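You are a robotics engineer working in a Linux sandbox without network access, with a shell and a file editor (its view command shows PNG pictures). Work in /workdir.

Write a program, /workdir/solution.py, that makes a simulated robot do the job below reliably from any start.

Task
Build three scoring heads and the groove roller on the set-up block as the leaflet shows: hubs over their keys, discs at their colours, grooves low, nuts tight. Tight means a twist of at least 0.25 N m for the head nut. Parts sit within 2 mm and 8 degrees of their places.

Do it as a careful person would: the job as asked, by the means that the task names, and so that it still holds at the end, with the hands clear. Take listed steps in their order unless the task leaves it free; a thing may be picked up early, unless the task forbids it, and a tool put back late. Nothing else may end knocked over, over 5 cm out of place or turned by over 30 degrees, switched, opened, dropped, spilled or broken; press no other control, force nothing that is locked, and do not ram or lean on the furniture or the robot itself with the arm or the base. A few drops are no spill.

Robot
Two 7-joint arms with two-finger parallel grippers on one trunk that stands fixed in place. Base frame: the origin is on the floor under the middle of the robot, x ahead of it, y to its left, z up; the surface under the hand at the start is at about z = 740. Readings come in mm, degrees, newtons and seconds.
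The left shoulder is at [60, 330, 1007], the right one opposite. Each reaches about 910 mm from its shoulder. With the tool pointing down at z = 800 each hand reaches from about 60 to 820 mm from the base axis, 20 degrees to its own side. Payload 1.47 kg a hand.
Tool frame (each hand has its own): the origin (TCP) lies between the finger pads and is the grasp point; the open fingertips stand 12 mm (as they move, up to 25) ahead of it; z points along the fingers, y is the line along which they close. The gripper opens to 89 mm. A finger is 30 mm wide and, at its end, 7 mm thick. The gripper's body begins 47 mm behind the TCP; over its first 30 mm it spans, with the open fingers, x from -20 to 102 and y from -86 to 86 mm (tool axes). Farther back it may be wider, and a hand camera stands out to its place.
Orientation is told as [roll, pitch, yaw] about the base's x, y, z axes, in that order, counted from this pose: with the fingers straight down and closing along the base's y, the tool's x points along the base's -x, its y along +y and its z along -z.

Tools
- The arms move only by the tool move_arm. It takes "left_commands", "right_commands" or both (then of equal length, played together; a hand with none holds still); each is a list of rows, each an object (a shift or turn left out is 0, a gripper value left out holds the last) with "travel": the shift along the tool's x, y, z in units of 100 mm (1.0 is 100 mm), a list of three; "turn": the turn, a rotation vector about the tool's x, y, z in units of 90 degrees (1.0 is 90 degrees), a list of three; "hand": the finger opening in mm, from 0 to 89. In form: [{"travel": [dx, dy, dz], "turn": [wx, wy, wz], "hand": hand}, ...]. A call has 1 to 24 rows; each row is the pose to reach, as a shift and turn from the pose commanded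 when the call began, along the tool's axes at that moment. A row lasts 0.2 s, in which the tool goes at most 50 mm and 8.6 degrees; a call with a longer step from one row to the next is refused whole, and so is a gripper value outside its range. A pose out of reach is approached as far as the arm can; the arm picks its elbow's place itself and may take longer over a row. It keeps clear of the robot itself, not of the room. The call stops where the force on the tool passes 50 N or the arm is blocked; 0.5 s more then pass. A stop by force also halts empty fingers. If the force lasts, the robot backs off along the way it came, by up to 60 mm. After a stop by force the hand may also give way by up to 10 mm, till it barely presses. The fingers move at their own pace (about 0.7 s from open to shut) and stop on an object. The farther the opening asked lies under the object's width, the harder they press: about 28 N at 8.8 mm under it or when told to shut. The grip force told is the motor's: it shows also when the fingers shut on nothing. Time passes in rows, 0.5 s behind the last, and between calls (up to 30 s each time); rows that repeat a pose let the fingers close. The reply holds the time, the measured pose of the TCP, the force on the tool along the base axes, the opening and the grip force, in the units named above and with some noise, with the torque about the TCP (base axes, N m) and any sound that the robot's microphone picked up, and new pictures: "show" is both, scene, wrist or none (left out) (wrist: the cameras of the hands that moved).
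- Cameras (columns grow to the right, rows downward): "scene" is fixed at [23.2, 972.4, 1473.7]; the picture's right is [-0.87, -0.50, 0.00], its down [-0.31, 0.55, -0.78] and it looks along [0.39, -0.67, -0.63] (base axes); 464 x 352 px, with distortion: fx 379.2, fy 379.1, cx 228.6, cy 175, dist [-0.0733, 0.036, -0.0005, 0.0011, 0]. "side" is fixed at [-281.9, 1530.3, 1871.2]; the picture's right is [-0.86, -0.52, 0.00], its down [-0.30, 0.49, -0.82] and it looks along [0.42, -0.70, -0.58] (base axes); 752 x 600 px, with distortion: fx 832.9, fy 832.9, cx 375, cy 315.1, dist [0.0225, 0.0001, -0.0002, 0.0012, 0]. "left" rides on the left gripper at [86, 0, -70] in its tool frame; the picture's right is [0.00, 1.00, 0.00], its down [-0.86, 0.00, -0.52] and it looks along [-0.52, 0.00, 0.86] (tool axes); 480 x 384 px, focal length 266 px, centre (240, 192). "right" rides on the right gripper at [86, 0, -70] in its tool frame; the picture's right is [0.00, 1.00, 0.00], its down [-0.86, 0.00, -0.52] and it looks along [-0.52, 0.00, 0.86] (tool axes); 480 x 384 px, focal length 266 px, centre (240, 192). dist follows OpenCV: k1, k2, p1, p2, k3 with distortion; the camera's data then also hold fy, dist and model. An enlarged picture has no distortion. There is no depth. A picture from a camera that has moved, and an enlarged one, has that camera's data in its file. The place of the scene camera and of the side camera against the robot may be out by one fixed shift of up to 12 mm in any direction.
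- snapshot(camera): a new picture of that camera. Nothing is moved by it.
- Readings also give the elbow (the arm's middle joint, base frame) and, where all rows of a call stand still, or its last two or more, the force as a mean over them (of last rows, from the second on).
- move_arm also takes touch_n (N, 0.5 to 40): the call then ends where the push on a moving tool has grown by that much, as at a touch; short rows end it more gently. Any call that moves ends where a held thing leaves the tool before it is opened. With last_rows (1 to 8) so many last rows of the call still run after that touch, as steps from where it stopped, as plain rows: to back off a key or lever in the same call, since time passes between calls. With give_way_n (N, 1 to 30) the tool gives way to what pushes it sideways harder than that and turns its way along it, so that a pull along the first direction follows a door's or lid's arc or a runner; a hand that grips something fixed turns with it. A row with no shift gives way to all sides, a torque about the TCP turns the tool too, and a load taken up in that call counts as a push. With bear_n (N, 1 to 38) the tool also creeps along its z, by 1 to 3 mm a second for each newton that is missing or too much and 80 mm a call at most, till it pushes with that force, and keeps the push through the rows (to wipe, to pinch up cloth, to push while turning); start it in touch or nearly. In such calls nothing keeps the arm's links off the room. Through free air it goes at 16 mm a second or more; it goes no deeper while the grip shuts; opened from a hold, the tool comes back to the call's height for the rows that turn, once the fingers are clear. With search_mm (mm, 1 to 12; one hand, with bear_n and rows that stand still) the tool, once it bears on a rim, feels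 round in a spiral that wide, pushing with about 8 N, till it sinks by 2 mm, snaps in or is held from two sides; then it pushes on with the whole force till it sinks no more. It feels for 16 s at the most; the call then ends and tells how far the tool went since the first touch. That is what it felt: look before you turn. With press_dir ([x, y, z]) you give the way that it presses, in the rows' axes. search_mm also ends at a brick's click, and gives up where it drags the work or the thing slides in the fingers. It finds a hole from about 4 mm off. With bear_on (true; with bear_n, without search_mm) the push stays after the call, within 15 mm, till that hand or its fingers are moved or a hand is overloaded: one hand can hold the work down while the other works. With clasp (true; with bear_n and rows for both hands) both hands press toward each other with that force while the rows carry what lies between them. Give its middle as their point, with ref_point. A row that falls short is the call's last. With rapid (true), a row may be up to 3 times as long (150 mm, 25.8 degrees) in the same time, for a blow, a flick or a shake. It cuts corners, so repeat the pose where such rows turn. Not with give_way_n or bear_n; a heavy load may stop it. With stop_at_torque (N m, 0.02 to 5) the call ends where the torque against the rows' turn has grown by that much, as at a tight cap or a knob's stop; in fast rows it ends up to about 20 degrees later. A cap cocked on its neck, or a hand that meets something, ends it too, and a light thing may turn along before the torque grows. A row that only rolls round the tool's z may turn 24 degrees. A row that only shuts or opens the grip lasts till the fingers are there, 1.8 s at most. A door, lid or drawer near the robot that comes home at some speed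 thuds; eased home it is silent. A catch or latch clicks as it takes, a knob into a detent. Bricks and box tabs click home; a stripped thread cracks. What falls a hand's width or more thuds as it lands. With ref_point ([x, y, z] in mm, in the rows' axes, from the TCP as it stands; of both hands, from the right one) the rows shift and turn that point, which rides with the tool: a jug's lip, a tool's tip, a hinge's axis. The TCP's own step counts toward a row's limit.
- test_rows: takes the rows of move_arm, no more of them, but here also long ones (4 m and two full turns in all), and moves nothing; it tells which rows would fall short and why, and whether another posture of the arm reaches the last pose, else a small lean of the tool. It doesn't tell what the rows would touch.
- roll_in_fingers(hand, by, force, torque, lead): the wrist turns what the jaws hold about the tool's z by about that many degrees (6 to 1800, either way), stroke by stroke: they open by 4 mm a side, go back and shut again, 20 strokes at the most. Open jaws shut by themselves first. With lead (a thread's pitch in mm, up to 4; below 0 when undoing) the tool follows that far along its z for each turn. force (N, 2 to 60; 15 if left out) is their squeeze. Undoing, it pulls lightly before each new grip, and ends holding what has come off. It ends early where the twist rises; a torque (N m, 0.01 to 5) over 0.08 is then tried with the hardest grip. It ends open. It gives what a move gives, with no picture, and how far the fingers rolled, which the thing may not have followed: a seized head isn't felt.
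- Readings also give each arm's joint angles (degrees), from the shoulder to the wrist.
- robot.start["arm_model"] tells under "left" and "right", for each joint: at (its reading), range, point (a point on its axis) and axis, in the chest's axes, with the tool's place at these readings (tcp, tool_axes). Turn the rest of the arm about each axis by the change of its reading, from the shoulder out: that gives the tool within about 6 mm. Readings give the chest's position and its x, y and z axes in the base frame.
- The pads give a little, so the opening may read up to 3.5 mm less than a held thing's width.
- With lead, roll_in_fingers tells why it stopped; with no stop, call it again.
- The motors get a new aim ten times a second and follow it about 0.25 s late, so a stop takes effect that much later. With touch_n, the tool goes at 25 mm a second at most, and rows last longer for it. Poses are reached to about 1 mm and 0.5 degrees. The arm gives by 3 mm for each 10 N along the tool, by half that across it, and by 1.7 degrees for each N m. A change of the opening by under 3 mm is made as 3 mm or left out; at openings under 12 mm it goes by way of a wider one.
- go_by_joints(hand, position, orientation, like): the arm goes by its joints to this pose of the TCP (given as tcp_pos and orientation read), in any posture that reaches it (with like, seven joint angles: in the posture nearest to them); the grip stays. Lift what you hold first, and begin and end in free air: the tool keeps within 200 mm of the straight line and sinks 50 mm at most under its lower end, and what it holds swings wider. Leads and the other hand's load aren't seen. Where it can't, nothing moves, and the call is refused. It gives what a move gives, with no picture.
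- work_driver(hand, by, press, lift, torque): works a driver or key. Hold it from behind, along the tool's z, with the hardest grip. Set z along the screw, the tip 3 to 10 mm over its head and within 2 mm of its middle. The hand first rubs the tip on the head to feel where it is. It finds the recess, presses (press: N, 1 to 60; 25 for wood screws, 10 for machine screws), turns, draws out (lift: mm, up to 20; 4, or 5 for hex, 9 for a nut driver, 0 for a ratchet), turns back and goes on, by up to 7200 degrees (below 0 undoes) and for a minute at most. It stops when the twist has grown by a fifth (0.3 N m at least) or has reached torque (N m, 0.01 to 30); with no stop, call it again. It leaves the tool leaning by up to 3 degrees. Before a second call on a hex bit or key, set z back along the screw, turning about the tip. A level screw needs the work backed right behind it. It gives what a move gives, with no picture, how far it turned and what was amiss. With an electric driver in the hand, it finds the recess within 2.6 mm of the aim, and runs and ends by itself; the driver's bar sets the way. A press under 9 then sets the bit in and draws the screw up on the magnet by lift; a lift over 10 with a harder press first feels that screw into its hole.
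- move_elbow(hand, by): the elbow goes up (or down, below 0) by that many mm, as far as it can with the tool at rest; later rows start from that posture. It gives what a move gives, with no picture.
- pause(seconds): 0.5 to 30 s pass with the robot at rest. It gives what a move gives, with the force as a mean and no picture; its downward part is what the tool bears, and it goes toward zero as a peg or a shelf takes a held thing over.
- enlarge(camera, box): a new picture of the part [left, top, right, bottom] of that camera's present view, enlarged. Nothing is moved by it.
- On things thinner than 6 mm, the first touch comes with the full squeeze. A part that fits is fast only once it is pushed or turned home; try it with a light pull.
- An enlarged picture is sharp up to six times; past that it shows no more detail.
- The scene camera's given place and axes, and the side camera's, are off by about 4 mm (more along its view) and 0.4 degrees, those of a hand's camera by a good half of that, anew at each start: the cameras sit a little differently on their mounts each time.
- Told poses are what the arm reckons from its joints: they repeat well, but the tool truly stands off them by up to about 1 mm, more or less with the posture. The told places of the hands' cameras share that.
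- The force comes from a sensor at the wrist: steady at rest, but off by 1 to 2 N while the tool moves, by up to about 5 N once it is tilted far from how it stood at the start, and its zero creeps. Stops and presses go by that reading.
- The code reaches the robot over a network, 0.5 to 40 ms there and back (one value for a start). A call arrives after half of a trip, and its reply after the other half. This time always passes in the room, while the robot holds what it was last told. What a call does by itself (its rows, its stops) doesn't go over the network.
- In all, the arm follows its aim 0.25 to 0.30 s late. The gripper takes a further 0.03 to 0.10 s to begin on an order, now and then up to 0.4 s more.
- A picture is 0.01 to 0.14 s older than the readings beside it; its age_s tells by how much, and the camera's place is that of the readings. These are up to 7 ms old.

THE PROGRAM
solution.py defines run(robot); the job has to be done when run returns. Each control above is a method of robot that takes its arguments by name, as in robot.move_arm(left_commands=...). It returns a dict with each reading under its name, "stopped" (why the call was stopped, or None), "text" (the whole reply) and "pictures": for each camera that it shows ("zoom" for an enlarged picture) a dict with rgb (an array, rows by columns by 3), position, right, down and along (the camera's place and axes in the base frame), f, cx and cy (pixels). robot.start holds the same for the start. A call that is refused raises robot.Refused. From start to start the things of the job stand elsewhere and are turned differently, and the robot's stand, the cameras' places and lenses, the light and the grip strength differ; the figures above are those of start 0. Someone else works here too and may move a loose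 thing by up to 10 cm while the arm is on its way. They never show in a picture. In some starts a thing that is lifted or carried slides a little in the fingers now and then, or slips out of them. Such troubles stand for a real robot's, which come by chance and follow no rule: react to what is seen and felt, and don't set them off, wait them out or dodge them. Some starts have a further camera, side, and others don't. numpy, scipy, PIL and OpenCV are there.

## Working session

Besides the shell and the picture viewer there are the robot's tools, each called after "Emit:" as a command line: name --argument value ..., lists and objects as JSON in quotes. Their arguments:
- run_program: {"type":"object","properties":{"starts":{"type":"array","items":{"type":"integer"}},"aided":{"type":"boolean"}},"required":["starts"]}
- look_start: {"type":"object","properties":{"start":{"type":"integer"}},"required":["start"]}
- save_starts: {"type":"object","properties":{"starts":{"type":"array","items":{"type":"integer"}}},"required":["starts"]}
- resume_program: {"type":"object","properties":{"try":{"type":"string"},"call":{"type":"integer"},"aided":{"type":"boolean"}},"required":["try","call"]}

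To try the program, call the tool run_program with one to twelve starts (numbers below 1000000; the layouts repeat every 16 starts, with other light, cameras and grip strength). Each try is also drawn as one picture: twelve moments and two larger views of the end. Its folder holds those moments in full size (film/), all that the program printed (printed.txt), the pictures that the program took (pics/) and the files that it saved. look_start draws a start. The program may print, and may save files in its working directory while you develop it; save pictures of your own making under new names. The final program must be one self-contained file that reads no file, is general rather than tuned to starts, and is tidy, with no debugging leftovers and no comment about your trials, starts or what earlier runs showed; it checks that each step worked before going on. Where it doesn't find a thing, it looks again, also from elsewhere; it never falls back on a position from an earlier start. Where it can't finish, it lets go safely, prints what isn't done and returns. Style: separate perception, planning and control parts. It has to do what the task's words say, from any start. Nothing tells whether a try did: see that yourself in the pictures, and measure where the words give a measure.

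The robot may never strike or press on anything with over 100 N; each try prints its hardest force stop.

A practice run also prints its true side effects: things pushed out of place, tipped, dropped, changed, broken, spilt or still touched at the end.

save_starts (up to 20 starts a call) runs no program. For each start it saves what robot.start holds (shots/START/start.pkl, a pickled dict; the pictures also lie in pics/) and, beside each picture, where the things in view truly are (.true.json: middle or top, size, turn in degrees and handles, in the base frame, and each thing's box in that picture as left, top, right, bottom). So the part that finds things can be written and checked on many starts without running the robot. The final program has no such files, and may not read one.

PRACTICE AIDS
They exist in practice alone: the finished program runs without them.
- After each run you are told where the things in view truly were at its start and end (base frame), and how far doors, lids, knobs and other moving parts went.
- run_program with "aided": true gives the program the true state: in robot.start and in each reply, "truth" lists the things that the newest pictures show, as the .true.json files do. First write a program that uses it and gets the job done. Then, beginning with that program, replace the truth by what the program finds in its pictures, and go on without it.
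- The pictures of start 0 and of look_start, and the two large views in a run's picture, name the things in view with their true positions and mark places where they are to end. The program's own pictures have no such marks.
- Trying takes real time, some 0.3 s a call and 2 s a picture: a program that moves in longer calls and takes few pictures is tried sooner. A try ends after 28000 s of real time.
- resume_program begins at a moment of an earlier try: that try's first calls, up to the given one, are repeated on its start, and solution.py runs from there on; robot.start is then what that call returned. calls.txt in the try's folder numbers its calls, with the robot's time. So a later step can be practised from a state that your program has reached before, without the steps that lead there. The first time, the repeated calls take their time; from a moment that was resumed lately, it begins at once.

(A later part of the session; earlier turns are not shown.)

```bash
cd /workdir && awk '/>fit  nut yellow/{p=1} p' runs/016_start2/log.txt | grep -vE "identify|note|keyway_dir|look_for|set_opening|TOUCH|let_go|solve_mount" | cut -c1-220 | sed -n '1,24p;70,140p'
```

```text
 322  460.8 >fit  nut yellow-peg
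 322  460.8  plan_carry   nut[694.6 -121.3 764.8] ([597.2 164.1 780.7]) (0) yellow-peg = None 
 322  460.8  >hand_over  nut[694.6 -121.3 764.8] yellow-peg
 322  460.8   plan_carry   nut[694.6 -121.3 764.8] ([499.0 84.0 747.8], [562.0 -111.0 747.8], [499.0 132.0 747.8], [517.0 -99.0 747.8]) (0, -8, -15, 10) = carry c0.0 nut[694.6 -121.3 764.8] hold[0.0 0.0 16.3] ax[0.000 0.
 322  460.8   >pick  right carry c0.0 nut[694.6 -121.3 764.8] hold[0.0 0.0 16.3] ax[0.000 0.000 -1.000] yaw-172 -> [499.0 84.0 747.8] yaw-172
 324  467.2      ~move_elbow right hand out of reach, approached as far as the arm can: row 1
 326  471.6    sight  right nut [694.6 -121.3 764.8] = (V103, fit[693.9 -122.9 765.1] lean0.0 q0.77) 
 328  473.9    settle right [693.7 -123.0 797.6 0.0 0.0 -171.8] = None miss[-0.268 -0.407 -0.704 0.000 -0.100 -0.005]
 329  475.7    lower right 15.80 3 5 = 0.40 pose[693.2 -123.4 781.5 -0.1 -0.1 -171.8] F[0.400 0.200 -0.200] M-0.01 open68.4
 330  475.7    sight  right nut [693.7 -123.0 764.8] = (V104, fit[694.1 -122.7 765.7] lean0.0 q0.75) 
 332  478.6    lower right -12 4 20 = 0.00 pose[692.6 -123.2 793.4 0.4 0.1 -171.8] F[0.900 0.000 -0.800] M-0.02 open50.4
 332  478.6   >set_down  right [499.0 84.0 747.8] -171.68
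 334  482.1    sight  right nut [500.4 84.4 758.6] [0.004 -0.005 1.000] = (V105, fit[501.4 84.3 759.3] ax[0.016 -0.010 1.000] lean1.1 q0.77) 
 334  482.1    measure_hold  right = None hold[1.5 0.3 15.6] ax[-0.002 -0.002 -1.000]
 335  483.2    settle right [497.5 84.0 769.4 -0.1 -0.1 -171.7] = None miss[-0.776 -0.216 0.500 0.200 0.000 -0.418]
 336  484.9    lower right 11 1.50 4 = 5.90 pose[496.9 84.2 764.8 0.1 -0.1 -172.0] F[0.600 0.300 -0.300] M-0.01 open50.4
 339  487.6    sight  right nut [498.4 84.1 749.2] = (V106, fit[497.3 83.8 747.7] lean0.0 q0.83) 
 339  487.6  plan_carry   nut[497.3 83.8 747.8] ([597.2 164.1 780.7]) (0) yellow-peg = carry c1.0 nut[497.3 83.8 747.8] hold[0.0 0.0 16.3] ax[0.000 0.000 -1.000] yaw191 -> [597.2 164.1 780.7] yaw98 
 339  487.6  >pick  left carry c1.0 nut[497.3 83.8 747.8] hold[0.0 0.0 16.3] ax[0.000 0.000 -1.000] yaw191 -> [597.2 164.1 780.7] yaw98
 342  497.0   sight  left nut [497.3 83.8 747.8] = (V107, fit[497.7 84.5 746.6] lean0.0 q0.81) 
 343  498.3   settle left [498.5 84.6 780.6 0.0 0.0 190.6] = None miss[-0.113 -0.029 0.696 -0.100 0.300 -0.016]
 344  500.1   lower left 17.20 3 5 = -0.10 pose[498.5 84.3 764.0 -0.1 0.3 190.5] F[-0.400 -0.100 0.100] M0.00 open68.4
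 345  500.1   sight  left nut [498.5 84.6 747.8] = (V108, fit[498.7 84.5 747.9] lean0.0 q0.91) 
 347  502.8   lower left -12 4 20 = -0.40 pose[498.4 84.7 775.7 -0.1 0.3 190.6] F[0.000 0.200 -0.500] M0.00 open50.4
 399  797.5  plan_carry   nut[699.2 -298.4 764.8] ([597.3 -23.8 780.9]) (0) blue-peg = None 
 399  797.5  >hand_over  nut[699.2 -298.4 764.8] blue-peg
 399  797.5   plan_carry   nut[699.2 -298.4 764.8] ([562.0 -111.0 747.8], [529.0 -144.0 747.8], [517.0 -99.0 747.8], [496.0 -177.0 747.8]) (0, -8, -15, 10) = carry c0.0 nut[699.2 -298.4 764.8] hold[0.0 0.0 16.3] ax[0.000
 399  797.5   >pick  right carry c0.0 nut[699.2 -298.4 764.8] hold[0.0 0.0 16.3] ax[0.000 0.000 -1.000] yaw-312 -> [562.0 -111.0 747.8] yaw-311
 401  803.8      ~move_elbow right hand out of reach, approached as far as the arm can: row 1
 404  811.8    sight  right nut [699.2 -298.4 764.8] = (V119, fit[699.3 -298.7 765.4] lean0.0 q0.76) 
 405  813.1    settle right [699.7 -298.3 797.6 0.0 0.0 -312.2] = None miss[-0.055 0.138 -0.504 0.000 0.000 -0.028]
 406  814.9    lower right 16.00 3 5 = 0.50 pose[699.7 -298.8 781.6 0.0 0.0 -312.2] F[0.700 0.300 0.000] M-0.02 open68.8
 407  814.9    sight  right nut [699.7 -298.3 764.8] = (V120, fit[698.9 -299.0 765.9] lean0.0 q0.89) 
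 409  817.8    lower right -12 4 20 = -0.70 pose[699.4 -298.7 793.2 0.0 0.0 -312.2] F[0.500 0.100 -0.800] M-0.02 open50.8
 409  817.8   >set_down  right [562.0 -111.0 747.8] -311.43
 411  820.8    sight  right nut [561.5 -110.6 758.7] [0.005 -0.002 1.000] = (V121, fit[560.7 -111.0 759.5] ax[0.003 -0.011 1.000] lean0.7 q0.88) 
 411  820.8    measure_hold  right = None hold[0.5 0.4 15.8] ax[0.000 -0.000 -1.000]
 412  821.9    settle right [562.6 -110.9 769.6 -0.0 0.0 -311.4] = None miss[0.666 -0.245 -0.880 -0.200 0.300 -0.068]
 413  823.9    lower right 11 1.50 4 = 7.10 pose[563.6 -110.9 764.8 -0.2 0.2 -311.5] F[0.500 0.400 0.400] M-0.03 open50.8
 416  826.5    sight  right nut [563.0 -111.1 749.0] = (V122, fit[562.9 -110.9 748.5] lean0.0 q0.79) 
 416  826.5  plan_carry   nut[563.2 -110.4 747.8] ([597.3 -23.8 780.9]) (0) blue-peg = carry c0.0 nut[563.2 -110.4 747.8] hold[0.0 0.0 16.3] ax[0.000 0.000 -1.000] yaw84 -> [597.3 -23.8 780.9] yaw82 
 416  826.5  >pick  left carry c0.0 nut[563.2 -110.4 747.8] hold[0.0 0.0 16.3] ax[0.000 0.000 -1.000] yaw84 -> [597.3 -23.8 780.9] yaw82
 421  840.5   sight  left nut [563.2 -110.4 747.8] = (V123, fit[564.1 -109.8 747.5] lean0.0 q0.78) 
 422  841.8   settle left [564.0 -110.1 780.6 0.0 0.0 83.8] = None miss[-0.330 -0.046 -0.404 0.100 -0.100 0.295]
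 423  843.6   lower left 16.10 3 5 = 0.30 pose[564.1 -110.4 764.4 0.1 0.0 84.1] F[-0.600 0.000 0.500] M0.00 open68.8
 424  843.6   sight  left nut [564.0 -110.1 747.8] = (V124, fit[564.2 -110.1 748.0] lean0.0 q0.91) 
 426  846.5   lower left -12 4 20 = 0.10 pose[563.6 -110.3 776.6 0.1 0.0 84.1] F[-0.400 0.400 -0.600] M0.00 open50.4
 426  846.5  >slide_on  left blue-peg 81.63
 428  848.9   sight  left nut [597.7 -23.7 798.7] [-0.005 0.001 1.000] = (V125, fit[597.9 -23.8 798.3] ax[-0.002 -0.007 1.000] lean0.4 q0.90) 
 428  848.9   measure_hold  left = None hold[-0.2 -0.2 16.8] ax[-0.000 0.002 -1.000]
 429  850.0   settle left [597.1 -24.0 808.7 0.1 -0.0 81.6] = None miss[0.311 0.077 -0.281 -0.100 0.000 -0.432]
 430  851.6   lower left 6.72 1.50 5 = 1.92 pose[597.0 -23.9 803.6 0.0 0.0 81.2] F[0.100 0.100 0.600] M0.00 open50.4
 430  851.6  >tighten  left blue-peg
 431  915.3     ~roll_in_fingers fingers rolled: 1010.0 | strokes: 7
 432  962.4     ~roll_in_fingers fingers rolled: 449.0 | strokes: 5 | stopped: the twist at the wrist rose to the torque asked for
 435  965.0  sight  left nut [597.3 -23.8 780.9] = (V126, fit[597.1 -23.6 780.5] lean0.0 q0.78) 
 435  965.0  is_seated  left nut blue-peg = True 
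 435  965.0 >fit  sleeve tall-peg
 435  965.0  plan_carry   sleeve[463.8 13.7 805.8] ([691.1 23.3 819.6]) (0, -8, -15, 10) tall-peg = carry c0.1 sleeve[463.8 13.7 805.8] hold[0.0 0.0 -3.1] ax[0.000 0.000 -1.000] yaw-3 -> [691.1 23.3 819.6] yaw-1 
 435  965.0  >pick  left carry c0.1 sleeve[463.8 13.7 805.8] hold[0.0 0.0 -3.1] ax[0.000 0.000 -1.000] yaw-3 -> [691.1 23.3 819.6] yaw-1
 437  970.0   sight  left sleeve [463.8 13.7 805.8] = (V127, fit[464.4 13.8 804.7] lean0.0 q0.84) 
 438  971.3   settle left [463.6 13.9 840.7 0.0 0.0 -3.1] = None miss[-0.196 0.227 0.504 0.100 0.400 -0.031]
 439  974.5   lower left 38.50 3 5 = -0.80 pose[463.8 14.2 801.9 0.1 0.4 -3.1] F[-0.400 0.100 0.500] M0.01 open49.6
 440  974.5   sight  left sleeve [463.6 13.9 805.8] = (V128, fit[464.1 13.6 805.9] lean0.0 q0.69) 
 442  977.2   lower left -12 4 20 = -0.20 pose[463.2 13.9 814.0 0.1 0.4 -3.2] F[-0.1 0.1 -1.5] M0.00 open31.2
 442  977.2  >slide_on  left tall-peg -0.92
 444  980.6   sight  left sleeve [691.5 23.4 881.6] [0.000 0.002 1.000] = (V129, fit[691.0 24.3 881.3] ax[0.004 -0.003 1.000] lean0.3 q0.73) 
 444  980.6   measure_hold  left = None hold[0.1 0.9 -3.6] ax[0.003 -0.003 -1.000]
 448  984.7   settle left [691.2 22.4 870.1 -0.2 0.1 -0.9] = None miss[-0.552 0.595 -0.379 -0.239 0.052 -0.181]
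 450  993.5   lower left 55.62 1.50 5 = 2.22 pose[691.5 22.7 816.3 -0.3 0.1 -1.1] F[-0.8 0.2 1.8] M0.02 open31.2
 453  996.5  sight  left sleeve [691.1 23.3 819.6] = (V130, fit[692.0 23.2 818.9] lean0.0 q0.72) 
 453  996.5  is_seated  left sleeve tall-peg = True 
 453  996.5 >fit  roller tall-peg
 453  996.5  plan_carry   roller[870.7 -209.6 779.8] ([691.1 23.3 805.6]) (0, -8, -15, 10) tall-peg = None 
 453  996.5  >hand_over  roller[870.7 -209.6 779.8] tall-peg
 453  996.5   plan_carry   roller[870.7 -209.6 779.8] ([556.0 -120.0 779.8], [523.0 -153.0 779.8], [478.0 -138.0 779.8], [487.0 -183.0 779.8]) (0, -8, -15, 10) = carry c4.1 roller[870.7 -209.6 779.8] hold[2.5 0.0 -3.0] a
 453  996.5   >pick  right carry c4.1 roller[870.7 -209.6 779.8] hold[2.5 0.0 -3.0] ax[0.500 0.000 -0.866] yaw-187 -> [556.0 -120.0 779.8] yaw-207
 455 1003.9      ~move_elbow right hand out of reach, approached as far as the arm can: row 1
 457 1008.7    sight  right roller [870.7 -209.6 779.8] = (V131, fit[872.5 -210.5 780.5] lean0.0 q0.67) 
 458 1010.0    settle right [871.7 -210.5 813.9 0.0 30.0 -186.6] = None miss[-0.057 -0.150 0.253 0.300 0.300 0.151]
 459 1013.2    lower right 38.25 3 5 = 0.95 pose[871.5 -210.7 776.9 0.3 30.3 -186.4] F[0.200 0.200 0.400] M-0.01 open85.2
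 460 1013.2    sight  right roller [872.3 -210.5 779.8] = (V132, fit[872.4 -210.2 780.7] lean0.0 q0.60) 
 462 1015.9    lower right -12 4 20 = -3.30 pose[870.8 -211.2 784.8 0.4 30.0 -186.4] F[0.0 0.3 -8.2] M-0.03 open66.8
 462 1015.9   >set_down  right [556.0 -120.0 779.8] -207.05
 464 1019.7    sight  right roller [556.2 -120.3 792.6] [-0.002 0.001 1.000] = (V133, fit[555.5 -120.8 794.2] ax[-0.063 -0.019 0.998] lean3.8 q0.67) 
 464 1019.7    measure_hold  right = None hold[2.3 0.8 -3.8] ax[0.464 0.050 -0.884]
 465 1020.8    settle right [556.0 -119.4 781.3 3.2 27.7 -207.1] = None miss[0.797 0.392 0.119 0.050 -0.176 0.354]
 466 1022.6    lower right 11 1.50 4 = 7.10 pose[556.5 -118.9 777.5 3.2 27.5 -206.7] F[0.3 0.5 -5.5] M-0.02 open66.8
 469 1025.6    sight  right roller [556.5 -119.5 782.0] = (V134, fit[555.9 -119.7 780.4] lean0.0 q0.65) 
 469 1025.6  plan_carry   roller[555.7 -119.6 779.8] ([691.1 23.3 805.6]) (0, -8, -15, 10) tall-peg = carry c0.0 roller[555.7 -119.6 779.8] hold[0.0 0.0 -8.5] ax[0.000 0.000 -1.000] yaw-2 -> [691.1 23.3 805.6] yaw-1 
 469 1025.6  >pick  left carry c0.0 roller[555.7 -119.6 779.8] hold[0.0 0.0 -8.5] ax[0.000 0.000 -1.000] yaw-2 -> [691.1 23.3 805.6] yaw-1
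 473 1036.7   sight  left roller [555.7 -119.6 779.8] = (V135, fit[556.9 -119.3 779.3] lean0.0 q0.65) 
 474 1038.0   settle left [556.5 -119.3 809.3 0.0 0.0 -2.2] = None miss[0.076 -0.387 0.485 -0.400 -0.200 -0.389]
 475 1041.2   lower left 38.49 3 5 = -0.91 pose[556.1 -119.4 770.4 -0.3 -0.2 -2.6] F[-0.300 0.300 0.800] M0.01 open84.8
 476 1041.2   sight  left roller [556.5 -119.3 779.8] = (V136, fit[556.9 -119.5 779.6] lean0.0 q0.68) 
```

```bash
cd /workdir && ls runs/016_start22/film runs/016_start22/pics | head -30; tail -5 runs/016_start22/calls.txt | cut -c1-300; awk '/>fit  roller/{p=1} p' runs/016_start2/log.txt | grep -vE "identify|note|keyway_dir|look_for|set_opening|TOUCH|let_go|solve_mount" | cut -c1-200 | tail -36 | grep -E "measure_hold|lower|is_seated|sight"; grep -E "is_seated|roll_in" runs/016_start2/log.txt | cut -c1-140 | awk '{$1="";$2=""}1' | tr '\n' ';'
```

```text
runs/016_start22/film:
00_0s.png
01_19s.png
02_47s.png
03_64s.png
04_88s.png
05_105s.png
06_136s.png
07_161s.png
08_203s.png
09_238s.png
10_295s.png
11_332s.png

runs/016_start22/pics:
000_left.json
000_left.png
000_right.json
000_right.png
000_scene.json
000_scene.png
000_side.json
000_side.png
004_left.json
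004_left.png
006_zoom.json
006_zoom.png
010_zoom.json
010_zoom.png
014_zoom.json
258 324.4 s enlarge
259 325.9 s move_arm
260 327.1 s move_arm
261 329.2 s move_arm
262 332.3 s move_arm
 484 1059.1   lower left 58.65 1.50 5 = 3.05 pose[691.5 23.2 797.4 -0.2 -0.1 -1.0] F[-0.9 0.1 -4.8] M0.00 open66.8
 487 1062.1  sight  left roller [691.1 23.3 805.6] = (V138, fit[691.8 23.8 806.2] lean0.0 q0.56) 
 487 1062.1  is_seated  left roller tall-peg = True 
 491 1074.1    sight  right collar [849.4 -339.6 752.5] = (V139, fit[851.6 -340.9 754.0] lean0.0 q0.88) 
 494 1078.5    lower right 20.32 3 5 = -0.18 pose[849.5 -340.0 769.4 0.4 19.9 -195.6] F[0.500 0.300 0.300] M-0.02 open59.6
 495 1078.5    sight  right collar [851.1 -340.8 752.5] = (V140, fit[851.7 -341.0 753.7] lean0.0 q0.91) 
 497 1081.4    lower right -12 4 20 = -0.30 pose[849.5 -340.5 781.4 0.4 19.9 -195.6] F[0.700 0.400 -0.300] M-0.03 open42.0
 499 1085.5    sight  right collar [564.2 -108.8 762.5] [0.001 -0.001 1.000] = (V141, fit[564.7 -109.7 763.7] ax[-0.001 0.001 1.000] lean0.1 q0.91) 
 499 1085.5    measure_hold  right = None hold[-2.9 0.5 15.7] ax[0.340 0.007 -0.940]
 502 1089.6    lower right 11 1.50 4 = 6.80 pose[562.8 -105.6 769.4 0.4 19.8 -211.6] F[0.500 0.200 0.400] M-0.02 open42.0
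 505 1092.4    sight  right collar [564.6 -107.5 753.7] = (V142, fit[564.3 -107.5 753.8] lean0.0 q0.87) 
 509 1103.4   sight  left collar [563.9 -107.3 752.5] = (V143, fit[565.5 -106.6 752.5] lean0.0 q0.91) 
 511 1106.7   lower left 20.43 3 5 = 0.33 pose[565.2 -106.8 766.4 0.1 -0.1 49.1] F[-0.100 -0.100 0.200] M0.01 open59.6
 512 1106.7   sight  left collar [565.5 -106.6 752.5] = (V144, fit[565.4 -106.9 751.8] lean0.0 q0.91) 
 514 1109.6   lower left -12 4 20 = 0.40 pose[565.5 -107.1 779.5 0.1 -0.1 49.1] F[-0.200 0.200 -0.200] M0.00 open42.0
 516 1113.0   sight  left collar [691.0 24.9 839.8] [0.003 -0.002 1.000] = (V145, fit[690.9 25.2 839.0] ax[0.007 -0.006 1.000] lean0.5 q0.86) 
 516 1113.0   measure_hold  left = None hold[0.7 0.4 14.9] ax[-0.002 0.002 -1.000]
 520 1119.9   lower left 18.11 1.50 5 = 2.51 pose[692.1 22.5 833.7 0.3 -0.4 -1.3] F[-0.1 0.0 1.1] M0.01 open42.0
 523 1122.7  sight  left collar [691.1 23.3 818.3] = (V146, fit[691.7 22.9 819.3] lean0.0 q0.82) 
 523 1122.7  is_seated  left collar tall-peg = True 
  is_seated left hub yellow-peg = True;  is_seated left hub red-peg = True;  is_seated left hub blue-peg = True;  is_seated left washer yellow-peg = True;  is_seated left washer red-peg = True;  is_seated left washer blue-peg = True;  is_seated left yellow disc yellow-peg = True;  is_seated left red disc red-peg = True;  is_seated left blue disc blue-peg = True;  is_seated left washer yellow-peg = True;  is_seated left washer red-peg = True;  is_seated left washer blue-peg = True;  ~roll_in_fingers fingers rolled: 1030.0 | strokes: 7;  ~roll_in_fingers fingers rolled: 433.0 | strokes: 5 | stopped: the twist at the wrist rose to the torque asked for;  is_seated left nut yellow-peg = True;  ~roll_in_fingers fingers rolled: 1020.0 | strokes: 7;  ~roll_in_fingers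 fingers rolled: 449.0 | strokes: 5 | stopped: the twist at the wrist rose to the torque asked for;  is_seated left nut red-peg = True;  ~roll_in_fingers fingers rolled: 1010.0 | strokes: 7;  ~roll_in_fingers fingers rolled: 449.0 | strokes: 5 | stopped: the twist at the wrist rose to the torque asked for;  is_seated left nut blue-peg = True;  is_seated left sleeve tall-peg = True;  is_seated left roller tall-peg = True;  is_seated left collar tall-peg = True;
```

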